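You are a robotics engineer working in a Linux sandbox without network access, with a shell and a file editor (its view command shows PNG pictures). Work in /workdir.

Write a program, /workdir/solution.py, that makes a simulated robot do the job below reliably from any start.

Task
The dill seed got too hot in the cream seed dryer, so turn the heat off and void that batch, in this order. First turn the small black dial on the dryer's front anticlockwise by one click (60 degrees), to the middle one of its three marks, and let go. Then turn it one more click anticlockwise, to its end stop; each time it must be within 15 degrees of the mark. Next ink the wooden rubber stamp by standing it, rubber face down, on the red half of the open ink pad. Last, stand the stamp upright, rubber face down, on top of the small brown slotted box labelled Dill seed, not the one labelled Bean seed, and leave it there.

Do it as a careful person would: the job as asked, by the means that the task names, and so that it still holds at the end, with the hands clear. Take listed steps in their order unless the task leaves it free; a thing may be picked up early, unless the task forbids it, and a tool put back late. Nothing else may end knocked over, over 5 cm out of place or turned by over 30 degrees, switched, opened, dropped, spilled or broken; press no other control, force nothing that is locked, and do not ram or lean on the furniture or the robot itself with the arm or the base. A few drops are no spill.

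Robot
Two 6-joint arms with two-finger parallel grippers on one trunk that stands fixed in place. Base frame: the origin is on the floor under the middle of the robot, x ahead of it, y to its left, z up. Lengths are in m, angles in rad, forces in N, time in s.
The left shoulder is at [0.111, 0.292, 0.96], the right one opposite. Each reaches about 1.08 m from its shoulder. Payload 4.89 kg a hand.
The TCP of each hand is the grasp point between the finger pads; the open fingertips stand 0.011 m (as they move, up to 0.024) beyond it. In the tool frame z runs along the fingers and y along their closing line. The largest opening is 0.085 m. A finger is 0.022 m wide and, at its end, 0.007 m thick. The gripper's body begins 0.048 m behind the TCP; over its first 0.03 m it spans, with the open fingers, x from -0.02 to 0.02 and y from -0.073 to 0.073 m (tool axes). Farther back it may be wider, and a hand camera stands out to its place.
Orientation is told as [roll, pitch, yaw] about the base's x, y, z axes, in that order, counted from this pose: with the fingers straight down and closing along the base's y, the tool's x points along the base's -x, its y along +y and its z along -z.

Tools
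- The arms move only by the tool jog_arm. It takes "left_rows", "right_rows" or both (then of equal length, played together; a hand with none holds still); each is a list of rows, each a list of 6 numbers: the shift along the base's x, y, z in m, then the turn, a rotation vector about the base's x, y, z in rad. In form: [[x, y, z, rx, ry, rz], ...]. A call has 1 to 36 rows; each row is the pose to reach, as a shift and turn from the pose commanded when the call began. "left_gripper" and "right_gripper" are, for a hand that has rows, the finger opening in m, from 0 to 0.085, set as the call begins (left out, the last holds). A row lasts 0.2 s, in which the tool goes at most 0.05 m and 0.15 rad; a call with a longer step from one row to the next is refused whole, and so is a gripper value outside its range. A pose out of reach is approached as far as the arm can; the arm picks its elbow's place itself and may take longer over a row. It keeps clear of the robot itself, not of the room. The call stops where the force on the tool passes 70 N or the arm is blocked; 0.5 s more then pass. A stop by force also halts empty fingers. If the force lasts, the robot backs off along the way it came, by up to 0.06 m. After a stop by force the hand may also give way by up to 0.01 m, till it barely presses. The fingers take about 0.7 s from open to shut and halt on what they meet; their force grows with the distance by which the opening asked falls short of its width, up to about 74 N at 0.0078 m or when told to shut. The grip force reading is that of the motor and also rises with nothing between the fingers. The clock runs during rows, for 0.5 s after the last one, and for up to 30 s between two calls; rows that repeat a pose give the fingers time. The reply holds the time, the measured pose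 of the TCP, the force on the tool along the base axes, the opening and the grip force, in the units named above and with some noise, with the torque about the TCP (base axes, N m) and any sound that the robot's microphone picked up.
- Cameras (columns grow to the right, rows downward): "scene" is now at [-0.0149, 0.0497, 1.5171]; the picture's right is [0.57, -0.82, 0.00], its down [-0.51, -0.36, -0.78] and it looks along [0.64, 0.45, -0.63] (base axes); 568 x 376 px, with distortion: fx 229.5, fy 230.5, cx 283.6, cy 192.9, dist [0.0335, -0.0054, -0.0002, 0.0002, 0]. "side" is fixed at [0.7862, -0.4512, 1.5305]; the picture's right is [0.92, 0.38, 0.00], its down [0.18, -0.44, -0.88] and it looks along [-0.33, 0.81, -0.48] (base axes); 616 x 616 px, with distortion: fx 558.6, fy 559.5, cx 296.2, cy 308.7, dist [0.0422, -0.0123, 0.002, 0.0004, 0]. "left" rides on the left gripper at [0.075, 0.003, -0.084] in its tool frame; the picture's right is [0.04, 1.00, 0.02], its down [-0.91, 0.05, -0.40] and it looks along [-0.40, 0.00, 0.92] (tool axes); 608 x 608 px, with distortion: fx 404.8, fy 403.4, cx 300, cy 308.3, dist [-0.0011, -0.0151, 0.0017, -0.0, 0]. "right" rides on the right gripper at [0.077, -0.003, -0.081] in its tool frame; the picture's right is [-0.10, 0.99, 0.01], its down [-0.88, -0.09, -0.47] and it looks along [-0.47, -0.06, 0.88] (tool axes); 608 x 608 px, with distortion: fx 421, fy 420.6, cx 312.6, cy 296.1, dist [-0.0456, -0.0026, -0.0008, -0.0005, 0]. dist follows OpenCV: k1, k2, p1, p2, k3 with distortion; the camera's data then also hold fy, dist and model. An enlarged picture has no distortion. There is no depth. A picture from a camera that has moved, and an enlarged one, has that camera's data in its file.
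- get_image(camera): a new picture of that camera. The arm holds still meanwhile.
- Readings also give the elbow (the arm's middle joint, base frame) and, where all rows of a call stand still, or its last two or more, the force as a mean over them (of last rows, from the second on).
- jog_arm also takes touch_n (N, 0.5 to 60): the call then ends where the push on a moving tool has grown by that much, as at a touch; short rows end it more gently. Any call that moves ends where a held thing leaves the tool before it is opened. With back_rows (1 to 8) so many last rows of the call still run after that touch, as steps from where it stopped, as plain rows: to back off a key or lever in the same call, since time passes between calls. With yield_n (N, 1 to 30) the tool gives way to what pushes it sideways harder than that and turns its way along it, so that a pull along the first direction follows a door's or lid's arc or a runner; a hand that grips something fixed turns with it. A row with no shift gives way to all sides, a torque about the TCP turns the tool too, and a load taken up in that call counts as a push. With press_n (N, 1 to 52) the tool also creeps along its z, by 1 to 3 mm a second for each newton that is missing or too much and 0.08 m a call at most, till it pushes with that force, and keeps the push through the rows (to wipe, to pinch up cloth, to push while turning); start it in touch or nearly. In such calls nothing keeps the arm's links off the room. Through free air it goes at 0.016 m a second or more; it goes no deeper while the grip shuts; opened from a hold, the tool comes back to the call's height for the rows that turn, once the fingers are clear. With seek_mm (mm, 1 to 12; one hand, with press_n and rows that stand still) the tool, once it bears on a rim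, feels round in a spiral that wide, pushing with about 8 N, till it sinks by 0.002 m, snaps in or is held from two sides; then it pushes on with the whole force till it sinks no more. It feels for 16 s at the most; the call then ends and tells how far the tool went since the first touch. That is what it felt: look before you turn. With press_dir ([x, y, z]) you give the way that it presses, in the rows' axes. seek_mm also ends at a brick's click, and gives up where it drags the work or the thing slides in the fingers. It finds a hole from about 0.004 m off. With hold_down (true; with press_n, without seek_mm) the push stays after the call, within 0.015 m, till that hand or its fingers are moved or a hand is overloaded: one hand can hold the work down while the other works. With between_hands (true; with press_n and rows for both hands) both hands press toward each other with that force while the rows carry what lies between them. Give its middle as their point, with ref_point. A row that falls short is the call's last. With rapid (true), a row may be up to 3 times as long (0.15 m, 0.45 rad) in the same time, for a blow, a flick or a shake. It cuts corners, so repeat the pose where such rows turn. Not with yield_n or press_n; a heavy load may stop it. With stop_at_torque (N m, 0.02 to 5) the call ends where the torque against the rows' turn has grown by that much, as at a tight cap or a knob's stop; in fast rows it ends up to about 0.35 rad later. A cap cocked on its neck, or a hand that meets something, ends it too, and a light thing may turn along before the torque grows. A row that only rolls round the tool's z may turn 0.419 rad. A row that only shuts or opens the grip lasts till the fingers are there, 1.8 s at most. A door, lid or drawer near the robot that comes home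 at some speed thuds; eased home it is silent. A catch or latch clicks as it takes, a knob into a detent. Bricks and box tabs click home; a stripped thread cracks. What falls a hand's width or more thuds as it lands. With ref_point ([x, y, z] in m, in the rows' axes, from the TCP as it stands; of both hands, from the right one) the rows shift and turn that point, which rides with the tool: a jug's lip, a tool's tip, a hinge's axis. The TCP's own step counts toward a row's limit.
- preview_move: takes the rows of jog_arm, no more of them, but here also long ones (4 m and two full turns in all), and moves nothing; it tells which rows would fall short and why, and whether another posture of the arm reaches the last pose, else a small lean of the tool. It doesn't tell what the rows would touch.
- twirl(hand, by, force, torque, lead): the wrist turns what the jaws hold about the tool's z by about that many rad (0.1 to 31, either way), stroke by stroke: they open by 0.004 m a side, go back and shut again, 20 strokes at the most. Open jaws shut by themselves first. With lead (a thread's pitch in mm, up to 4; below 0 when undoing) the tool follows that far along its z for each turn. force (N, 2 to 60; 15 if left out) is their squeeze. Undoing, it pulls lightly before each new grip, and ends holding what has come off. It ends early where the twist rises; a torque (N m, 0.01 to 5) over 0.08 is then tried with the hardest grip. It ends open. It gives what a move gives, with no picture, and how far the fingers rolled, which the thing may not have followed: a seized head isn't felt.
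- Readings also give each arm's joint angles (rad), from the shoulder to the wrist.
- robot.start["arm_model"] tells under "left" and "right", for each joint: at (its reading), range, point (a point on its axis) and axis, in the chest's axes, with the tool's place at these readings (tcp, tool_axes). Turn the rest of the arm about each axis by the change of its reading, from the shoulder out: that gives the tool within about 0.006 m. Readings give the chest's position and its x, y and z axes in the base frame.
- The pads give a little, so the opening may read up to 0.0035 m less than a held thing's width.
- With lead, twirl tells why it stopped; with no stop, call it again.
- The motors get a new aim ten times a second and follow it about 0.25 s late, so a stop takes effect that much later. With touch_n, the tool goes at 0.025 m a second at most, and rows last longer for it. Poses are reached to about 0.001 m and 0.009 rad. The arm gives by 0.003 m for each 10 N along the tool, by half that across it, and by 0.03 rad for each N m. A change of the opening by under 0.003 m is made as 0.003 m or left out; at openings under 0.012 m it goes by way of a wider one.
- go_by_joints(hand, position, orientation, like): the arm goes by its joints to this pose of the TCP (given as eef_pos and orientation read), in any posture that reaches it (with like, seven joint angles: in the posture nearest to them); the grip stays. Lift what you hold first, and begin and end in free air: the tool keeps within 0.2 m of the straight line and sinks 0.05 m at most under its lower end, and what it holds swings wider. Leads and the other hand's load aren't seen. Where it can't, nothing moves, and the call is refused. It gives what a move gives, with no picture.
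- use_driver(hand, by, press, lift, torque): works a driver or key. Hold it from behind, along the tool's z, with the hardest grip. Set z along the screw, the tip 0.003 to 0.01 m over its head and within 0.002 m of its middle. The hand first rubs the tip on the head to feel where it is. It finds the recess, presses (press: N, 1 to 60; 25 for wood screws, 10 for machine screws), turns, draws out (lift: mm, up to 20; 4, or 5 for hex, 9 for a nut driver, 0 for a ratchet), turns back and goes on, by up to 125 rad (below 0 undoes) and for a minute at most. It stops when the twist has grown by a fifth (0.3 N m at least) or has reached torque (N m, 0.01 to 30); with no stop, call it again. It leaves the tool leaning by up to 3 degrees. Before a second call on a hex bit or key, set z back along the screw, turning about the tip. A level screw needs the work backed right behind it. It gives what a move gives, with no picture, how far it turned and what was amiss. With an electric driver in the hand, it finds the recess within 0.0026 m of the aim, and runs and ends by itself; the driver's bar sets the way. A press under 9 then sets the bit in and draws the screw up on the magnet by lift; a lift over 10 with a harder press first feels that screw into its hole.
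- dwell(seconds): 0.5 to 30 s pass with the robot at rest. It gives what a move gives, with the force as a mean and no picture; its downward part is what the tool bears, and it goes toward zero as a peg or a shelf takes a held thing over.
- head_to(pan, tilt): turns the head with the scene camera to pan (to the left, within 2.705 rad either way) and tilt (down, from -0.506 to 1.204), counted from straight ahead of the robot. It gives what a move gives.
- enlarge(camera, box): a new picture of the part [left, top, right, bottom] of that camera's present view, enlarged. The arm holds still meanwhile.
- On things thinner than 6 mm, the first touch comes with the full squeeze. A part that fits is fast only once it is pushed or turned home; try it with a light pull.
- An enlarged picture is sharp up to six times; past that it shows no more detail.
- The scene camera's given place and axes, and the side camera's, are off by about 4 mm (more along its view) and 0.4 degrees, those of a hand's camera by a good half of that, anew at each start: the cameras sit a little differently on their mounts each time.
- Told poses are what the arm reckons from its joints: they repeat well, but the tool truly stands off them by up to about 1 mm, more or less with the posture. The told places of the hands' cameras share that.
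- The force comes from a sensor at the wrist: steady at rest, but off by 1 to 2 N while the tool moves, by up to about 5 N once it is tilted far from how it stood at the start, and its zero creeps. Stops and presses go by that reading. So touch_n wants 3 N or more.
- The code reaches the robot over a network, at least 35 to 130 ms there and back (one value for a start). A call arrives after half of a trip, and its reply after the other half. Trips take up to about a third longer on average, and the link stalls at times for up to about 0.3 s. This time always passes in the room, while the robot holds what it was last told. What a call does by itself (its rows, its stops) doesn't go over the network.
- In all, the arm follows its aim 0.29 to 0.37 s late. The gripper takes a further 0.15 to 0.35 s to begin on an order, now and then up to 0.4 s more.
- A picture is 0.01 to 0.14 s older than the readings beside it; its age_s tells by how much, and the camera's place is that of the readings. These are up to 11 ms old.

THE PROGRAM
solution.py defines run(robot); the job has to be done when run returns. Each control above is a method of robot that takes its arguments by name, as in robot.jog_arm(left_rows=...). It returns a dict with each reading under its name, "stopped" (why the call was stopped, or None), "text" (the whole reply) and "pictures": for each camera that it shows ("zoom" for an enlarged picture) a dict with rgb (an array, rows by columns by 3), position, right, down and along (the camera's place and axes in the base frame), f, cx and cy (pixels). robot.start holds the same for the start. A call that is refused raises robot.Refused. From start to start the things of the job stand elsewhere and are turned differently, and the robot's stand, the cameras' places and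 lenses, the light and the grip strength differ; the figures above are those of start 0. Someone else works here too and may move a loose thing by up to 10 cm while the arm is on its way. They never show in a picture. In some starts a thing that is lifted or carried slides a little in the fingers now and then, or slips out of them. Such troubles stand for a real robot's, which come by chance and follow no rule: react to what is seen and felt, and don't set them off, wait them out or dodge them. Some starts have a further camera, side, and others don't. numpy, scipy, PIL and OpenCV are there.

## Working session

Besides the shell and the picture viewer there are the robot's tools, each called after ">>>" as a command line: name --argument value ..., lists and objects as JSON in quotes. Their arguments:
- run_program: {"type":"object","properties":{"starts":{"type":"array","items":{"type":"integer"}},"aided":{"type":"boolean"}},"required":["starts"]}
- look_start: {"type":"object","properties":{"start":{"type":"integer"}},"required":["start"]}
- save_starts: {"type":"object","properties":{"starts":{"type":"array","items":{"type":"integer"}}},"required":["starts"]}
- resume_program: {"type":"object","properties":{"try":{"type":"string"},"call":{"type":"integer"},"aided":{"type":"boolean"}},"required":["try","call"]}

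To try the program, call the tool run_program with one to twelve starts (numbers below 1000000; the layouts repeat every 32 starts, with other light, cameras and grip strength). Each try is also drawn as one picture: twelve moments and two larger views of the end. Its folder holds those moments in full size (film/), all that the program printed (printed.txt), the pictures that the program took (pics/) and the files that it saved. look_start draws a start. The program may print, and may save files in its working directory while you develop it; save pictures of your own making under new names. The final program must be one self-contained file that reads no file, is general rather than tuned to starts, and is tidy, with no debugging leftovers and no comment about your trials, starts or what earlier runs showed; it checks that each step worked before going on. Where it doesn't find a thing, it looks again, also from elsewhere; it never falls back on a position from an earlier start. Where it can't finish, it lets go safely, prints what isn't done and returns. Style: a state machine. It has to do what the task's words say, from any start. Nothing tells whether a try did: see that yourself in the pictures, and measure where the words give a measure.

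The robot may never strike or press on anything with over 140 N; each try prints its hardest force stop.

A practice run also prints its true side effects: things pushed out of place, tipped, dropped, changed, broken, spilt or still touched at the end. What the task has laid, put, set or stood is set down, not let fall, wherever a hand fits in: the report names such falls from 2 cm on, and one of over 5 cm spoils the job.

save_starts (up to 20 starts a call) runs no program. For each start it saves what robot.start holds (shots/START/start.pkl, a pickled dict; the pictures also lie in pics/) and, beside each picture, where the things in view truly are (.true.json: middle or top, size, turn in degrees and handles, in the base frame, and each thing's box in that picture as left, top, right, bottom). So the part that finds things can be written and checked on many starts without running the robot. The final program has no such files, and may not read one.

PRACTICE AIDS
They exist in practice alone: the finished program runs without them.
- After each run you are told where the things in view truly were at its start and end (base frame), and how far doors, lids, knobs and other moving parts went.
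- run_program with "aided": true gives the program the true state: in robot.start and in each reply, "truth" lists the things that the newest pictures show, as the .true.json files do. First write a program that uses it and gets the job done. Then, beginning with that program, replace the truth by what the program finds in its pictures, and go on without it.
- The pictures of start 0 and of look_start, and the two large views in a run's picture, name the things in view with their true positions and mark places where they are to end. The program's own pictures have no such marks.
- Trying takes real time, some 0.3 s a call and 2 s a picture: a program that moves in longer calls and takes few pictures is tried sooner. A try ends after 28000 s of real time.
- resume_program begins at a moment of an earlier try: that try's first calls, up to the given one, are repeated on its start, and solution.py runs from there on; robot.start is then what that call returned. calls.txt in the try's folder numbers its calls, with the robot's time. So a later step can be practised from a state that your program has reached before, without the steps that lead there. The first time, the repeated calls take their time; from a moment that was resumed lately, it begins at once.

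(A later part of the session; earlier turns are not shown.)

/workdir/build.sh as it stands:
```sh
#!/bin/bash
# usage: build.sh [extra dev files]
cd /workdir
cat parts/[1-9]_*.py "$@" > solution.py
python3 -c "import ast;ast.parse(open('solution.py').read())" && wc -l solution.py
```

```bash
cd /workdir && cat parts/3_stamp.py parts/4_arm.py parts/5_plan.py
```

```text
# ------------------------------------------------------------------ the stamp

# The stamp's frame lies at the middle of its ball: z away from the rubber, x along the block.
STAMP_SEEN = 0.37
BALL_RADIUS = 0.0157
BALL_OVER_FOOT = 0.0625
FOOT = -BALL_OVER_FOOT * Z
BLOCK_MIDDLE, BLOCK_HALF = np.array([0, 0, -0.0513]), np.array([0.0305, 0.0155, 0.0078])
RUBBER_CORNERS = corners([-0.029, 0.029], [-0.014, 0.014], -BALL_OVER_FOOT)
BLOCK_CORNERS = BLOCK_MIDDLE + BLOCK_HALF * corners(*[[-1, 1]] * 3)
HANDLE_CONES = np.array([[[14.3, -7], [7.2, -26]], [[7.2, -26], [8.9, -42]]]) * MM  # radius, z
HANDLE_BALLS = np.array([[15.7, 0], [11.6, -12], [8.4, -21], [7.6, -31], [8.3, -39]]) * MM


def block_edges():
    """Points on the block's edges, with the normals of the two faces that meet there."""
    rows = []
    for first, second, along in ((X, Y, Z), (Y, Z, X), (Z, X, Y)):
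        half = BLOCK_HALF @ along - 0.003
        for a, b, offset in corners([-1, 1], [-1, 1], np.linspace(-half, half, int(half / 0.0022) + 1)):
            point = BLOCK_MIDDLE + BLOCK_HALF * (a * first + b * second) + offset * along
            rows.append((point, a * first, b * second))
    return np.swapaxes(rows, 0, 1)


EDGE_POINTS, *EDGE_FACES = block_edges()


def stamp_outline(eyes):
    """The stamp's edges as seen from places in its frame: points, tangents and weights."""
    eyes = eyes[:, None]
    toward = unit(eyes)
    across = unit(np.cross(toward, Z + 1e-3 * X))
    angles = np.linspace(0, 2 * np.pi, 26, endpoint=False)[:, None]
    normals = np.cos(angles) * across + np.sin(angles) * np.cross(across, toward)
    normals = unit(normals + toward * BALL_RADIUS / length(eyes)[..., None])
    parts = [(BALL_RADIUS * normals, np.cross(normals, toward), normals[..., 2] > -0.42)]

    for ((r0, z0), (r1, z1)), side in itertools.product(HANDLE_CONES, (-1, 1)):
        slope = (r1 - r0) / (z1 - z0)
        cosine = (r0 + slope * (eyes[..., 2] - z0)) / (length(eyes[..., :2]) + 1e-9)
        angle = np.arctan2(eyes[..., 1], eyes[..., 0]) + side * np.arccos(np.clip(cosine, -1, 1))
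        outward = np.cos(angle)[..., None] * X + np.sin(angle)[..., None] * Y
        run = (r1 - r0) * outward + (z1 - z0) * Z
        points = r0 * outward + z0 * Z + np.linspace(0.1, 0.9, 5)[:, None] * run
        parts.append((points, np.repeat(unit(run), 5, 1), np.repeat(abs(cosine) < 1, 5, 1)))

    faces = sum((dot(eyes - EDGE_POINTS, normal) > 0).astype(int) for normal in EDGE_FACES)
    shape = faces.shape + (3,)
    parts.append((np.broadcast_to(EDGE_POINTS, shape), np.broadcast_to(np.cross(*EDGE_FACES), shape),
                  np.array([0, 1, 0.35])[faces]))

    points, tangents, weights = (np.concatenate(column, 1) for column in zip(*parts))
    sight = unit(eyes - points)
    for radius, height in HANDLE_BALLS:
        to_ball = height * Z - points
        ahead = dot(to_ball, sight)
        weights[(ahead > 0.004) & (dot(to_ball, to_ball) - ahead ** 2 < (radius - MM / 2) ** 2)] = 0
    walls = [(BLOCK_MIDDLE + side * (BLOCK_HALF - MM) - points) / (sight + 1e-9) for side in (-1, 1)]
    enter, leave = np.minimum(*walls).max(-1), np.maximum(*walls).min(-1)
    weights[(enter < leave) & (leave > 0)] = 0
    return points, tangents, weights * length(np.cross(tangents, sight))


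def edge_field(rgb, sigma):
    """How clear an edge each pixel shows, as a vector at twice the angle of its normal."""
    smooth = np.log(blur(rgb, sigma) + 0.04)
    grey = smooth.mean(-1, keepdims=True)
    smooth = grey + 2.5 * (smooth - grey)
    dy, dx = np.gradient(smooth * sigma, axis=(0, 1))
    xx, yy, xy = dot(dx, dx), dot(dy, dy), dot(dx, dy)
    energy = xx + yy
    scale = 0.6 * energy + 0.6 * blur(energy, 2 * sigma) + 0.0008
    return np.dstack([xx - yy, 2 * xy]) / scale[..., None]


class StampView:
    """The edges that a view shows round one place, sharp and blurred."""

    REACH, RESOLUTION = 0.11, 0.0005

    def __init__(self, view, place):
        self.view = view
        pixel = length(place - view.camera.at) / view.focal[0]
        self.zoom = pixel / self.RESOLUTION
        self.origin = (view.project(place) - self.REACH / pixel).astype(np.float32)
        steps = np.arange(2 * self.REACH / self.RESOLUTION) / self.zoom
        pixels = (np.dstack(np.meshgrid(steps, steps)) + self.origin).astype(np.float32)
        rgb = sample(blur(view.rgb, max(0.5 / self.zoom, 0.3)), pixels)
        in_sight = cv2.erode(sample(view.open, pixels), np.ones((5, 5)))[..., None]
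        sharp = edge_field(rgb, max(1.3, 0.8 * self.zoom)) * in_sight
        self.fields = {False: np.dstack([sharp, in_sight]),
                       True: np.dstack([blur(sharp, 3.0), in_sight])}

    def support(self, poses, rough):
        """For a batch of poses, by handle and block: how much outline lies on edges, and in sight."""
        eyes = np.einsum("ni,nij->nj", self.view.camera.at - poses.at, poses.axes)
        points, tangents, weights = stamp_outline(eyes)
        pixels = self.view.project(poses.place(points))
        tx, ty = np.moveaxis(unit(self.view.project(poses.place(points + MM * tangents)) - pixels), -1, 0)
        field = sample(self.fields[rough], (pixels - self.origin) * np.float32(self.zoom))
        agreement = field[..., 0] * (ty * ty - tx * tx) - 2 * field[..., 1] * tx * ty
        parts = [0, weights.shape[1] - len(EDGE_POINTS)]
        return [np.add.reduceat(weights * share, parts, 1) for share in (agreement, field[..., 2])]


def stamp_score(stamp_views, poses, rough=False):
    on_edges, in_sight = np.sum([view.support(poses, rough) for view in stamp_views], 0)
    shares = on_edges / (in_sight + 6 * np.sqrt(len(stamp_views)))
    return (shares.sum(1) + shares.min(1)) / 3


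def fit_stamp(stamp_views, guess, shift=0.004, swing=0.15):
    """Refine the stamp's pose, which is off by about this shift and swing; gives (pose, score)."""
    spread = np.repeat([shift, swing], 3)

    def poses(rows):
        return Pose(guess.at + rows[..., :3], turn(rows[..., 3:]) @ guess.axes)

    def score(rows, rough=False):
        doubt = 0.01 * np.square(rows / spread).sum(1)
        return stamp_score(stamp_views, poses(rows), rough) - doubt / (1 + rough)

    row, _ = climb(lambda rows: score(rows, True), np.zeros(6), 0.6 * spread, rounds=10, count=70)
    row, fit = climb(score, row, np.repeat([0.0007, 0.03], 3), rounds=10, count=70)
    return poses(row), fit


def stamp_attitudes():
    """Axes spread over the ways in which the stamp can stand, lean or lie."""
    attitudes = []
    for tilt in np.arange(0, 131, 10) * DEG:
        for heading in np.linspace(0, 2 * np.pi, int(1 + 48 * np.sin(tilt)), endpoint=False):
            spins = np.arange(0, 180, 15 if tilt else 5) * DEG
            attitudes.append(turn(heading * Z) @ turn(tilt * Y) @ turn(np.outer(spins, Z)))
    return np.concatenate(attitudes)


ATTITUDES = stamp_attitudes()


def stamp_at_ball(views, ball):
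    """The stamp's likeliest pose with its ball about here; gives (pose, score)."""
    stamp_views = [StampView(view, ball) for view in views]
    scores = stamp_score(stamp_views, Pose(np.tile(ball, (len(ATTITUDES), 1)), ATTITUDES), True)
    upright = ATTITUDES[:, 2, 2] > 0.999
    picks = [np.argmax(scores + upright)]
    for _ in range(3):
        alike = abs(dot(ATTITUDES[:, :, 0], ATTITUDES[picks[-1], :, 0])) > 0.85
        scores[alike & (dot(ATTITUDES[:, :, 2], ATTITUDES[picks[-1], :, 2]) > 0.94)] = -1
        picks.append(scores.argmax())
    return best_of(fit_stamp(stamp_views, Pose(ball, ATTITUDES[pick])) for pick in picks)


def ball_scores(view, places):
    """How much each place looks like the stamp's wooden ball, and whether it is in sight.

    The picture is redrawn stereographically, so that a ball is round anywhere in it.
    """
    toward = unit(places.mean((0, 1, 2)) - view.camera.at)
    across = unit(np.cross(view.camera.axes[:, 1], toward))
    frame = Pose(view.camera.at, np.column_stack([across, np.cross(toward, across), toward]))
    local = frame.local(places).reshape(len(places), -1, 3)
    distance = length(local)
    flat = local[..., :2] / (distance + local[..., 2])[..., None]
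    radii = BALL_RADIUS / (distance + local[..., 2])
    gain = 13 / np.median(radii)
    low, high = flat.min((0, 1)) - 2 * radii.max(), flat.max((0, 1)) + 2 * radii.max()
    u, v = np.meshgrid(*(np.arange(a, b, 1 / gain) for a, b in zip(low, high)))
    pixels = view.project(frame.place(np.dstack([2 * u, 2 * v, 1 - u * u - v * v])))
    rgb = sample(blur(view.rgb, max(view.focal[0] / gain, 0.3)), pixels)
    in_sight = cv2.erode(sample(view.open, pixels), np.ones((5, 5)))
    field = edge_field(rgb, 0.9) * in_sight[..., None]
    red, green, blue = np.moveaxis(blur(rgb, 1.5), -1, 0)
    wooden = (red > 1.04 * green) & (red > 1.25 * blue) & (green - blue > 0.15 * (red - blue))
    wooden = np.minimum(2 * blur(wooden.astype(np.float32), 5), 1)

    spots = ((flat - low) * gain).astype(np.float32)
    radii = np.rint(radii * gain)
    scores = np.zeros(radii.shape, np.float32)
    for radius in np.unique(radii):
        x, y = np.meshgrid(*[np.arange(-radius - 2, radius + 3)] * 2)
        ring = np.exp(-np.square(np.hypot(x, y) - radius))
        ring, angle = ring / ring.sum(), 2 * np.arctan2(y, x)
        roundness = (cv2.filter2D(field[..., 0], -1, ring * np.cos(angle))
                     + cv2.filter2D(field[..., 1], -1, ring * np.sin(angle)))
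        scores += (radii == radius) * sample(roundness * wooden, spots)
    shape = places.shape[:3]
    return scores.reshape(shape), sample(blur(in_sight, 8), spots).reshape(shape)


def find_stamp(views, middle, half):
    """Search over the bench within half of a middle pose; gives the best (pose, score)."""
    places = middle.place(lattice(*(np.arange(-h, h, 0.002) for h in half),
                                  np.arange(0.012, 0.1, 0.004)))
    scores, in_sight = sum(np.array(ball_scores(view, places)) for view in views)
    scores /= in_sight + 0.5
    balls = [index for index in peaks(scores, 4, 8) if scores[index] > 0.55 * scores.max()]
    return best_of(stamp_at_ball(views, places[index]) for index in balls)


def hide_stamp(view, stamp):
    view.hide(stamp.place(BLOCK_MIDDLE + 1.15 * (BLOCK_CORNERS - BLOCK_MIDDLE)))
    rim = unit(corners(*[[-1, -0.4, 0.4, 1]] * 3))
    view.hide(stamp.place(np.vstack([(r + MM) * rim + z * Z for r, z in HANDLE_BALLS[[0, -1]]])))


def settled(stamp):
    """A stamp at rest that looks nearly upright is upright."""
    return Pose.level(stamp.at, stamp.yaw) if stamp.tilt < 8 * DEG else stamp


def stands_on(stamp, top, half):
    rubber = top.local(stamp.place(RUBBER_CORNERS))
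    return stamp.tilt < 8 * DEG and (abs(rubber) < [*half, 0.009]).all()


def track_stamp(view, expected, tool):
    """The held stamp's pose: as expected, unless the picture clearly shows that it has slid."""
    stamp_views = [StampView(view, expected.at)]
    _, steady = fit_stamp(stamp_views, expected, 0.003, 0.025)
    shifts, spins = np.random.default_rng(0).normal(size=(2, 5000, 3))
    slides = Pose(expected.at + shifts * [0.004, 0.001, 0.005] @ tool.axes.T,
                  turn(spins * [0.15, 0.3, 0.2] @ tool.axes.T) @ expected.axes)
    picks = np.argsort(-stamp_score(stamp_views, slides, True))[:3]
    slid, score = best_of(fit_stamp(stamp_views, Pose(slides.at[pick], slides.axes[pick])) for pick in picks)
    return slid if score > steady + 0.1 else expected


# ------------------------------------------------------------------ the arms

DOWN = np.diag([-1.0, 1.0, -1.0])
WIDE_OPEN = 0.085
LINK_RADIUS = 0.075
HAND_BALLS = np.array([[0, 0, -0.09, 0.05], [0, 0, -0.13, 0.053], [0, 0, -0.18, 0.06],
                       [0, 0, -0.24, LINK_RADIUS], [0.08, 0, -0.1, 0.036],
                       [-0.045, 0, -0.105, 0.034]])  # x, y, z and radius, with a margin


class Setback(Exception):
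    """A step didn't work out; the text tells what was seen or felt."""


def tool_axes(orientation):
    return Rotation.from_euler("xyz", orientation).as_matrix() @ DOWN


def orientation_of(axes):
    return Rotation.from_matrix(axes @ DOWN).as_euler("xyz")


def glide(start, goals, stride, swing):
    """Evenly spaced tool poses through the goals. The yaw never wraps, so nor does the wrist."""
    poses = []
    for here, there in zip([start, *goals], goals):
        first, last = orientation_of(here.axes), orientation_of(there.axes)
        count = int(max(length(there.at - here.at) / stride, abs(last - first).sum() / swing)) + 1
        poses += [Pose(here.at + part * (there.at - here.at), tool_axes(first + part * (last - first)))
                  for part in np.arange(1, count + 1) / count]
    return poses


def fingertip_reach(opening):
    """How far the fingertips stand beyond the TCP."""
    return np.interp(opening, [0, 0.03, 0.05, 0.07, 0.085], [0.0245, 0.023, 0.0205, 0.016, 0.011])


def hide_fingers(view, tool, opening):
    tip, gap = fingertip_reach(opening), opening / 2
    for side in (-1, 1):
        pad = corners([-0.014, 0.014], [gap - 0.002, gap + 0.016], [tip + 0.002, tip - 0.04])
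        link = np.vstack([corners([-0.021, 0.021], [gap - 0.001, gap + 0.034], tip - 0.04),
                          corners([-0.021, 0.021], [0.008, 0.07], -0.075)])
        view.hide(tool.place(pad * [1, side, 1]))
        view.hide(tool.place(link * [1, side, 1]))
    view.hide(tool.place(corners([-0.02, 0.02], [-0.04, 0.04], [-0.046, -0.08])))


def hand_balls(opening):
    """Balls that cover the hand, in its frame: rows of x, y, z and radius."""
    tip, gap = fingertip_reach(opening), opening / 2
    finger = np.array([[0.011, gap, tip, 0.004], [0.011, gap + 0.007, tip, 0.004],
                       [0.008, gap + 0.008, tip - 0.02, 0.011], [0.008, gap + 0.016, tip - 0.045, 0.02],
                       [0.008, 0.055, -0.06, 0.024]])
    return np.vstack([HAND_BALLS] + [finger * [x, y, 1, 1] for x in (-1, 1) for y in (-1, 1)])


class Room:
    """What the arms keep clear of, as blocks that are given by two opposite corners."""

    # These count from the bench's top under the dial, in the dryer's axes.
    FIXTURES = {"bench": ((-0.2, -1.6, -0.2), (0.5, 0.5, 0)),
                "dryer": ((0, -0.27, 0), (0.3, 0.06, 0.287)),
                "dryer's handle": ((-0.04, -0.25, 0.06), (0, -0.22, 0.17)),
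                "low machines": ((0.075, -0.8, 0), (0.4, -0.27, 0.07)),
                "tall machines": ((0.04, -1.6, 0), (0.4, -0.82, 0.25)),
                "shelf": ((0.17, -1.6, 0.45), (0.5, 0.5, 1.2)),
                "wall": ((0.35, -1.6, 0), (0.5, 0.5, 1.2))}

    def __init__(self, bench, pad, boxes):
        self.blocks = [(bench, *block) for block in self.FIXTURES.values()]
        self.blocks += [(box, (*-BOX_HALF, -BOX_HEIGHT), (*BOX_HALF, 0)) for box in boxes if box]
        if pad:
            self.blocks.append((pad, (*-PAD_HALF, -PAD_HEIGHT), (*PAD_HALF, 0)))

    def gaps(self, points):
        """The distance of each point from the nearest block."""
        gaps = np.inf
        for frame, low, high in self.blocks:
            local = frame.local(points)
            gaps = np.minimum(gaps, length(local - np.clip(local, low, high)))
        return gaps

    def fits_hand(self, tools, opening, spare=False):
        balls = hand_balls(opening)
        gaps = self.gaps(np.array([tool.place(balls[:, :3]) for tool in tools]))
        return (gaps > balls[:, 3] * (1.1 if spare else 0.9)).all()


class Linkage:
    """An arm's joints, from the model that the robot gives of itself."""

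    def __init__(self, readings, side):
        model = readings["arm_model"][side]
        chest = Pose(np.array(readings["chest position"]), np.array(readings["chest axes"]).T)
        self.used = length(np.array(model["axis"])) > 0
        self.zero, self.limits, points, axes = (np.array(model[key])[self.used]
                                                for key in ("at", "range", "point", "axis"))
        self.points, self.axes = chest.place(points), unit(axes @ chest.axes.T)
        self.tool = chest @ Pose(np.array(model["tcp"]), np.array(model["tool_axes"]).T)

    def forward(self, angles):
        """The tool's pose, and a point on each joint's axis and that axis."""
        link, points, axes = Pose(np.zeros(3), np.eye(3)), [], []
        for point, axis, spin in zip(self.points, self.axes, turn(self.axes * (angles - self.zero)[:, None])):
            points.append(link.place(point))
            axes.append(link.axes @ axis)
            link = link @ Pose(point - spin @ point, spin)
        return link @ self.tool, np.array(points), np.array(axes)

    def solve(self, angles, goal, spare):
        """The nearest angles for a pose; None if it is out of reach or near a limit or a dead point."""
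        margin, agility = (0.35, 0.06) if spare else (0.08, 0.03)
        for _ in range(15):
            tool, points, axes = self.forward(angles)
            miss = np.concatenate([goal.at - tool.at, 0.3 * turn_between(tool.axes, goal.axes)])
            jacobian = np.hstack([np.cross(axes, tool.at - points), 0.3 * axes]).T
            if length(miss) < MM:
                free = np.minimum(angles - self.limits[:, 0], self.limits[:, 1] - angles).min() > margin
                return angles if free and np.linalg.svd(jacobian)[1][-1] > agility else None
            change = np.linalg.lstsq(jacobian, miss, rcond=1e-3)[0]
            angles = angles + change * min(1, 0.4 / abs(change).max())
        return None


class Arm:
    """One arm with its hand and camera."""

    ROWS = 34

    def __init__(self, robot, side):
        self.robot, self.side, self.readings = robot, side, robot.start
        self.linkage = Linkage(robot.start, side)
        self.rest = Pose(np.array([0.38, 0.55 if side == "left" else -0.55, 1.3]), DOWN)

    def reading(self, name):
        return np.array(self.readings[f"{self.side}_{name}"], float)

    @property
    def tool(self):
        return Pose(self.reading("eef_pos"), tool_axes(self.reading("orientation")))

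    @property
    def opening(self):
        return float(self.reading("opening"))

    def can_pass(self, goals, room, opening=WIDE_OPEN, spare=False):
        """Whether the arm gets through these poses clear of the room, if asked with some to spare."""
        poses = glide(self.tool, goals, 0.04, 0.3)
        if not room.fits_hand(poses, opening, spare):
            return False
        angles = self.reading("joint angles")[self.linkage.used]
        for pose in poses:
            angles = self.linkage.solve(angles, pose, spare)
            if angles is None:
                return False
            joints = self.linkage.forward(angles)[1][2:5]
            if room.gaps(np.linspace(joints[:-1], joints[1:], 6)).min() < LINK_RADIUS:
                return False
        return True

    def follow(self, poses, opening=None, **options):
        """Play the poses as rows and let the arm settle; gives why it was stopped, or None."""
        if opening is not None:
            options[f"{self.side}_gripper"] = opening
        for first in range(0, len(poses), self.ROWS):
            tool = self.tool
            rows = [np.concatenate([pose.at - tool.at, turn_between(tool.axes, pose.axes)]).tolist()
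                    for pose in poses[first:first + self.ROWS]]
            self.readings = self.robot.jog_arm(**{f"{self.side}_rows": rows + rows[-1:] * 2}, **options)
            if self.readings["stopped"]:
                return self.readings["stopped"]
        return None

    def move(self, *goals, stride=0.04, swing=0.13, **options):
        """Move through free air; any stop or shortfall is a setback."""
        stopped = self.follow(glide(self.tool, goals, stride, swing), **options)
        if stopped or length(self.tool.at - goals[-1].at) > 0.006:
            raise Setback(f"the {self.side} arm didn't get there ({stopped or 'it fell short'})")

    def carry(self, goals):
        """Move gently with a load; the caller sees whether it is still held."""
        self.follow(glide(self.tool, goals, 0.01, 0.08))

    def feel_toward(self, goal, stride, **options):
        """Move slowly till the hand touches something or arrives; gives whether it touched."""
        return bool(self.follow(glide(self.tool, [goal], stride, 0.05), touch_n=4, **options))

    def set_opening(self, opening):
        self.follow([self.tool], opening)

    def look(self):
        return self.view_of(self.robot.get_image(camera=self.side)["pictures"][self.side])

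    def look_closer(self, view, points):
        """An enlarged picture of some points in the present view, or None if it lacks them."""
        pixels = view.project(points)
        box = np.array([pixels.min(0) - 12, pixels.max(0) + 12], int)
        if (box < 0).any() or (box >= view.size).any():
            return None
        return self.view_of(self.robot.enlarge(camera=self.side, box=box.ravel().tolist())["pictures"]["zoom"])

    def view_of(self, picture):
        view = View(picture)
        hide_fingers(view, self.tool, self.opening)
        return view


# ------------------------------------------------------------------ planning the stamp's way

AROUND_BALL, ON_BALL = 0.052, 0.020  # openings
APPROACH = 0.05
CARRY_HEIGHT = BOX_HEIGHT + 0.015


def strain(axes, bench):
    """How far a tool's attitude is from upright, with its camera toward the robot."""
    lean = np.arccos(np.clip(-axes[2, 2], -1, 1))
    return (lean / (25 * DEG)) ** 2 + (wrap(bearing(axes[:, 1]) - bench.yaw - np.pi / 2) / (80 * DEG)) ** 2


def grips(stamp):
    """Each (tool pose, cost) that takes the ball with the closing line square to the handle."""
    heading = bearing(stamp.axes[:, 2]) if stamp.tilt > 0.01 else stamp.yaw
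    handle = turn(heading * Z) @ turn(stamp.tilt * Y)
    for lean, spin in itertools.product(range(-75, 76, 15), range(0, 360, 15)):
        tool = Pose(stamp.at, handle @ tool_axes([0, lean * DEG, spin * DEG]))
        yield from ((tool.backed(0.006), 0), (tool.backed(0.012), 1), (tool.backed(0.016), 2.5))


def stands(top):
    """Each (stamp pose, cost) that stands it lengthwise in the middle of a top."""
    for about, askew in itertools.product((0, 180), (0, -12, 12)):
        yield Pose.level(top.at - FOOT, top.yaw + (about + askew) * DEG), abs(askew) / 20


def carry_path(start, end, held, bench):
    """Tool poses that lift the stamp just clear of the boxes and bring it over its stand."""
    underside = np.vstack([RUBBER_CORNERS, BLOCK_CORNERS, 0.022 * np.eye(3), -0.022 * np.eye(3)])
    poses = []
    for tool in [start] + glide(start, [end], 0.04, 0.25):
        lowest = (tool @ held).place(underside)[:, 2].min()
        poses.append(tool.shifted((bench.at[2] + CARRY_HEIGHT - lowest) * Z))
    return poses


def approach_path(grip):
    return [grip.backed(APPROACH).shifted(0.05 * Z), grip.backed(APPROACH)]


def plan_pick(arms, stamp, top, bench, room):
    """The easiest (arm, tool pose) to take the stamp with and stand it on a top.

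    The first arm is preferred.
    """
    options = []
    for grip, grip_cost in grips(stamp):
        if grip.axes[2, 2] < -0.25 and room.fits_hand([grip], AROUND_BALL):
            held = grip.inverse() @ stamp
            for stand, stand_cost in stands(top):
                end = stand @ held.inverse()
                cost = grip_cost + stand_cost + strain(grip.axes, bench) + strain(end.axes, bench)
                options += [(cost + 2 * rank, arm, grip, end, held) for rank, arm in enumerate(arms)]
    options.sort(key=lambda option: option[0])
    for spare, (_, arm, grip, end, held) in itertools.product((True, False), options[:1500]):
        if room.fits_hand([grip, end], AROUND_BALL, spare):
            way = [*approach_path(grip), grip, *carry_path(grip, end, held, bench), end, end.backed(APPROACH)]
            if arm.can_pass(way, room, AROUND_BALL, spare):
                return arm, grip
    raise Setback("there is no free way to take the stamp and stand it")


def plan_carry(arm, held, top, bench, room):
    """The easiest (path, last tool pose) that stands the held stamp on a top."""
    ends = [(stand @ held.inverse(), cost) for stand, cost in stands(top)]
    ends.sort(key=lambda end: end[1] + strain(end[0].axes, bench)
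              + length(turn_between(arm.tool.axes, end[0].axes)) / 2)
    for end, _ in ends:
        path = carry_path(arm.tool, end, held, bench)
        if arm.can_pass([*path, end, end.backed(APPROACH)], room, arm.opening):
            return path, end
    raise Setback("there is no free way to stand the stamp as it is held")
```

```bash
cd /workdir && cat dev/wrap.py dev/drop.py dev/t_common.py dev/t_plan.py; ls runs shots
```

```text
# ---- development wrapper
import pickle as _pk, time as _tm, builtins as _bi, traceback as _tb
_LOG=[];_TXT=[];_TRUTH={}
def _say(*a):
    with np.printoptions(precision=1,suppress=True): _TXT.append(' '.join(str(x) for x in a))
def print(*a): _say('>>',*a)
def _true(name):
    return _TRUTH.get(name)
def _ball():
    st=_true('rubber stamp')
    if st is None: return None,None
    b=np.array(st['handles'][0]); return b+0.0015*unit(b-st['centre']),st
def _stamp_err(p):
    b,st=_ball()
    if b is None: return f'at {np.round(p.at,3).tolist()} tilt {p.tilt/DEG:.0f} yaw {p.yaw/DEG:.0f}'
    return f"err {np.round((p.at-b)*1000,1).tolist()} tilt {p.tilt/DEG:.0f}/{st['tilt']} dyaw {wrap(p.yaw/DEG-st['yaw'],180):.0f}"
class _Rob:
    def __init__(s,r): s._r=r; s.start=r.start; s.Refused=r.Refused; _LOG.append(('start',None,r.start,None)); s._note(r.start)
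    def _note(s,out):
        if out.get('pictures'): _TRUTH.pop('rubber stamp',None)
        for t in (out.get('truth') or [])[::-1]:
            if not (t['name']=='seed drying box' and _JOB[0] and _JOB[0].dryer and length(_JOB[0].bench.local(t['centre'])[:2]-[-0.086,-0.325])<0.02): _TRUTH[t['name']]=t
    def __getattr__(s,n):
        def f(**k):
            k=_HOOK(s._r,n,k) or k
            out=getattr(s._r,n)(**k); s._note(out)
            _LOG.append((n,k,out,_STATE[0]))
            if out.get('stopped'): _say('   stop:',out['stopped'][:90])
            if 'heard' in out.get('text',''): _say('   ',[l for l in out['text'].split('\n') if 'heard' in l][0][:80])
            return out
        return f
_STATE=[None];_JOB=[None]
def _HOOK(r,n,k): return None
def _trace(name,fmt):
    f=globals()[name]
    def g(*a,**k):
        t=_tm.process_time(); out=f(*a,**k)
        try: _say('   ',name,f'#{len(_LOG)-1}',fmt(out,*a),f'{_tm.process_time()-t:.1f}s')
        except Exception as e: _say('   ',name,'?',repr(e))
        return out
    globals()[name]=g
def _dry(p):
    d=_true('seed dryer heat dial')
    if p is None or d is None: return ''
    return np.round(Pose.level(d['pivot'],bearing(d['axis'])).local(p.at)*1000,1).tolist()
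def _top(p,pat):
    t=_true('ink pad' if pat is PAD else 'seed drying box')
    if t is None: return np.round(p.at,3).tolist()
    return np.round((p.at-(np.array(t['top']) if pat is PAD else np.array(t['centre'])+0.015*Z))*1000).astype(int).tolist()
_trace('find_panel',lambda o,*a:(round(float(o[1]),2),_dry(o[0])))
_trace('fit_dial',lambda o,*a:(round(float(o[2]),2),_dry(o[0])))
_trace('read_dial',lambda o,*a:(round(o[0]/DEG),round(float(o[1]),2),(_true('seed dryer heat dial') or {}).get('now')))
_trace('find_tops',lambda o,pat,*a:('pad' if pat is PAD else 'box',[(round(float(s),2),_top(p,pat)) for p,s in o]))
_trace('read_label',lambda o,*a:o)
_trace('find_stamp',lambda o,*a:(round(float(o[1]),2),_stamp_err(o[0])))
_trace('track_stamp',lambda o,v,e,*a:('steady' if o is e else 'SLID',_stamp_err(o)))
_trace('plan_pick',lambda o,*a:o and (o[0].side,np.round(orientation_of(o[1].axes)/DEG).tolist()))
def _state(name):
    f=getattr(Job,name)
    def g(self,*a):
        _STATE[0]=name; _JOB[0]=self
        _say(name.upper(),f'#{len(_LOG)-1}',self.arm.side,'t',self.arm.readings['clock'],'op',self.arm.opening,self.arm.reading('finger_force'),'F',self.arm.reading('ft_force'))
        return f(self,*a)
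    setattr(Job,name,g)
for _s in State:
    if _s is not State.END: _state(_s.name.lower())
def _meth(name,fmt):
    f=getattr(Job,name)
    def g(self,*a):
        out=f(self,*a); _say('   ',name,f'#{len(_LOG)-1}',fmt(self,out)); return out
    setattr(Job,name,g)
_LAST={}
for _n in('fit_stamp','best_of'):
    def _mk(n):
        f=globals()[n]
        def g(*a,**k):
            _LAST[n]=f(*a,**k); return _LAST[n]
        globals()[n]=g
    _mk(_n)
_meth('spot_target',lambda j,o:(bool(o),round(float(_LAST['best_of'][1]),2),_top(j.target,PAD if j.inking else BOX)))
_meth('stamp_in_place',lambda j,o:(bool(o),round(float(_LAST['fit_stamp'][1]),2),_stamp_err(_LAST['fit_stamp'][0])))
_run=run
def run(robot):
    try: _run(_Rob(robot))
    except Exception: _say('>> CRASH',_tb.format_exc()[-700:])
    finally:
        open('trace.txt','w').write('\n'.join(_TXT)+'\n')
        for _,_,out,_ in _LOG:
            for p in (out.get('pictures') or {}).values():
                if 'rgb' in p: p['jpg']=cv2.imencode('.png',np.asarray(p.pop('rgb')))[1]
        _pk.dump(_LOG,open('log.pkl','wb'))
        _bi.print('\n'.join(t[3:] for t in _TXT if t.startswith('>>') and not t.startswith('>> Done'))[-500:],f'cpu {_tm.process_time():.0f}')


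# ---- development: drop the stamp once, from a tilted hand, to practise the recovery
_rng=np.random.default_rng(); _LEG=[int(_rng.integers(1,5))]
_carry=Job.check_hover
def _hover(self):
    _LEG[0]-=1
    if _LEG[0]==0 and self.has_load():
        t=self.arm.tool
        for _ in range(40):
            a=_rng.uniform(0,6.28); p=Pose(t.at+0.004*Z,turn(np.array([np.cos(a),np.sin(a),0])*_rng.uniform(0.7,0.95))@t.axes)
            if self.arm.can_pass([p],self.room,0.05): break
        _say('>> DROP',self.todo[0].name,'dir',round(a/DEG))
        self.arm.move(p); self.arm.set_opening(0.05); self.arm.move(p.backed(0.03)); self.arm.move(t.shifted(0.04*Z),opening=ON_BALL)
    return _carry(self)
Job.check_hover=_hover
Job.MOST_SETBACKS=3
import sys,pickle,glob,time,json
sys.path.insert(0,'/workdir/dev')
src=''.join(open(f).read() for f in sorted(glob.glob('/workdir/parts/[1-9]_*.py')))
open('/workdir/dev/sol.py','w').write(src)
from sol import *
import base
np.set_printoptions(precision=1,suppress=True,linewidth=200)
def T(tr,n): return [t for t in tr if n in t['name']]
def true_dryer(tr):
    d=T(tr,'dial')[0]; return Pose.level(d['pivot'],bearing(d['axis']))
def loadlog(run):
    out=[];last=None
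    for tag,cam,p,tr,r in pickle.load(open(run+'/log.pkl','rb')):
        r=r or last; last=r
        v=View(p); tool=None
        if cam in('left','right'):
            tool=Pose(*base.pose(r,cam)); hide_fingers(v,tool,r[cam+'_opening'])
        out.append((tag,v,tr,tool))
    return out
OLD=sorted(glob.glob('/workdir/runs/00[34]_*'))

def overlay(v,poses,size=400,reach=0.06,centre=None):
    p0=poses[0]; c=p0.place([0,0,-0.028]) if centre is None else centre
    r=reach/length(c-v.camera.at)*v.focal[0]; o=v.project(c)-r; k=size/(2*r)
    im=cv2.warpAffine((np.clip(v.rgb*(0.6+0.4*v.open[...,None])*1.15,0,1)*255).astype(np.uint8),np.array([[k,0,-k*o[0]],[0,k,-k*o[1]]],float),(size,size),flags=cv2.INTER_CUBIC)
    for p,col in zip(poses,[(0,255,0),(0,80,255),(255,0,255)]):
        pts,tg,w=stamp_outline(p.local(v.camera.at)[None])
        for u,ww in zip((v.project(p.place(pts[0]))-o)*k,w[0]):
            if ww>0.05: cv2.circle(im,(int(round(u[0]*8)),int(round(u[1]*8))),10 if ww>0.5 else 6,col,-1,cv2.LINE_AA,3)
    return im
def sheet(ims,out,cols=4):
    ims=list(ims)
    while len(ims)%cols: ims.append(np.zeros_like(ims[0]))
    cv2.imwrite(out,np.vstack([np.hstack(ims[i:i+cols]) for i in range(0,len(ims),cols)])[...,::-1])
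class Shot: pass
def shots(run):
    out={};last=None;tr={}
    for i,(n,k,r,state) in enumerate(pickle.load(open((run if '/' in run else '/workdir/runs/'+run)+'/log.pkl','rb'))):
        if 'left_eef_pos' in r: last=r
        now={}
        for t in (r.get('truth') or [])[::-1]: tr[t['name']]=now[t['name']]=t
        if n in('get_image','enlarge'):
            p=list(r['pictures'].values())[0]; p['rgb']=cv2.imdecode(p['jpg'],1)
            s=Shot(); s.i=i; s.pic=p; s.cam=k['camera']; s.zoom=n=='enlarge'; s.state=state; s.truth=dict(tr); s.now=now; s.tool=None; s.r=last
            if s.cam!='scene':
                s.tool=Pose(np.array(last[s.cam+'_eef_pos']),tool_axes(last[s.cam+'_orientation'])); s.opening=last[s.cam+'_opening']
            out[i]=s
    return out
def view(s):
    v=View(s.pic)
    if s.tool: hide_fingers(v,s.tool,s.opening)
    return v
def tstamp(s):
    st=s.truth['rubber stamp']; ball=np.array(st['handles'][0]); ax=unit(ball-st['centre'])
    if st['tilt']<2: return Pose.level(ball+0.0015*Z,st['yaw']*DEG)
    z=turn(unit(np.cross(Z,ax))*st['tilt']*DEG)@Z; x=turn(st['yaw']*DEG*Z)@X; x=unit(x-z*(x@z))
    return Pose(ball+0.0015*ax,np.column_stack([x,np.cross(z,x),z]))
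def tbox(s): b=s.truth['seed drying box']; return Pose.level(np.array(b['centre'])+0.015*Z,b['yaw']*DEG)
def tpad(s): b=s.truth['ink pad']; return Pose.level(b['top'],b['yaw']*DEG)
def tdryer(s): return true_dryer(list(s.truth.values()))
def topview(v,p,half=0.075,size=400):
    a=np.linspace(-half,half,size); c,o=v.colours(p.place(lattice(a,a[::-1],0)[:,:,0].transpose(1,0,2)))
    return (np.clip(c*(0.55+0.45*o[...,None])*1.1,0,1)*255).astype(np.uint8)
def small(v,size=400): return cv2.resize((v.rgb*255).astype(np.uint8),(size,size),interpolation=cv2.INTER_AREA)
from t_common import *
class Fake:
    class Refused(Exception): pass
    def __init__(s,st):
        s.start=st; s.r=dict(st); s.k={h:Linkage(st,h) for h in('left','right')}
    def jog_arm(s,**k):
        h='left' if 'left_rows' in k else 'right'; r=s.r=dict(s.r); L=s.k[h]
        t=Pose(np.array(r[h+'_eef_pos']),tool_axes(r[h+'_orientation'])); q=np.array(r[h+'_joint angles']); prev=np.zeros(6)
        for row in k[h+'_rows']:
            row=np.array(row); assert length(row[:3]-prev[:3])<=0.05 and length(turn_between(turn(prev[3:]),turn(row[3:])))<=0.15; prev=row
            p=Pose(t.at+row[:3],turn(row[3:])@t.axes); a=L.solve(q[L.used],p,False)
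            if a is None: print('   !unreachable',h,p.at*1000,q); break
            q[L.used]=a; r[h+'_eef_pos']=p.at; r[h+'_orientation']=orientation_of(p.axes)
        r[h+'_joint angles']=q
        if h+'_gripper' in k: r[h+'_opening']=k[h+'_gripper']
        return r
def things(s):
    out=[]
    for c in['side','scene','left','right']: out+=json.load(open(f'/workdir/shots/{s}/pics/000_{c}.true.json'))['things']
    return out
def setup(s,verbose=True):
    st=pickle.load(open(f'/workdir/shots/{s}/start.pkl','rb')); tr=things(s)
    j=Job(Fake(st)); j.dryer=true_dryer(tr)
    looks=j.choose_dial_arm(); msg=[s,round(j.dryer.yaw/DEG),j.arm.side,round(j.slant/DEG)]
    j.arm.move(*looks); j.arm.move(*[j.at_dial(a*DEG) for a in range(60,-61,-10)],j.at_dial(-60*DEG,0.04)); j.park(j.arm)
    for a in j.arms: a.look=lambda a=a: a.side[0]
    j.work_with(min(j.arms, key=lambda arm: length(arm.rest.at - j.bench.place([0, -0.58, 0]))))
    msg+=[''.join(v) for m,v in itertools.islice(j.bench_views(),4 if verbose else 1)]
    if verbose: j.park(j.arm); j.work_with(min(j.arms, key=lambda arm: length(arm.rest.at - j.bench.place([0, -0.58, 0])))); next(j.bench_views())
    p=T(tr,'pad')[0]; j.tops[Step.INK]=Pose.level(p['top'],p['yaw']*DEG)
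    b=[b for b in T(tr,'drying box') if abs(j.bench.local(b['centre'])[1]+0.325)>0.01][0]; j.tops[Step.VOID]=Pose.level(np.array(b['centre'])+0.015*Z,b['yaw']*DEG)
    j.other_boxes=[j.bench@Pose.level([-0.086,-0.325,0.03],-90*DEG)]
    p=T(tr,'stamp')[0]; j.stamp=Pose.level(np.array(p['handles'][0])+0.0015*Z,p['yaw']*DEG)
    if verbose: print(*msg,nviews(j,j.other_boxes[0].at,0.2),nviews(j,j.tops[Step.VOID].at,0.2),end=' | ')
    return j
def nviews(j,p,d): return len(list(itertools.islice(j.views_of(p,d),3)))
def transfer(j):
    j.arm.look=lambda: 0
    for a in j.arms: a.look=lambda: 0
    n=nviews(j,j.stamp.at*[1,1,0]+(j.bench.at[2]+0.05)*Z,0.15); t=time.time()
    plan=plan_pick(j.arms,j.stamp,j.target,j.bench,j.room)
    if plan is None: return f'{n} NONE {time.time()-t:.1f}s'
    arm,grip=plan; j.work_with(arm); arm.move(*approach_path(grip),grip,opening=0.031)
    held=grip.inverse()@j.stamp; path,end=plan_carry(arm,held,j.target,j.bench,j.room)
    arm.move(*path,end,end.backed(APPROACH)); j.stamp=end@held
    o=lambda p:np.round(orientation_of(j.bench.axes.T@p.axes)/DEG).astype(int).tolist()
    return f'{n} {arm.side[0]} {o(grip)}>{o(end)} d{held.at[2]*1000:.0f} {time.time()-t:.1f}s'
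if __name__=='__main__':
  for s in range(20):
    try:
        j=setup(s); j.todo=j.todo[2:]
        for _ in range(2): print(transfer(j),end=' | '); j.todo.pop(0)
        print(nviews(j,j.stamp.at*[1,1,0]+(j.bench.at[2]+0.05)*Z,0.15)); j.park(j.arm)
    except Setback as e: print('SETBACK',e)
runs:
002_start14
002_start2
003_start14
003_start16
003_start5
004_start0
004_start1
004_start2
004_start3
004_start4
004_start6
004_start7
004_start8
004_start9
005_start0
005_start4
005_start5
006_start1
006_start11
006_start34
006_start35
006_start38
006_start39
006_start40
006_start41
006_start42
006_start44
006_start45
006_start46

shots:
0
1
10
11
12
13
14
15
16
17
18
19
2
3
4
5
6
7
8
9
```

```bash
cd /workdir && ./build.sh dev/wrap.py
```

```text
1426 solution.py
```

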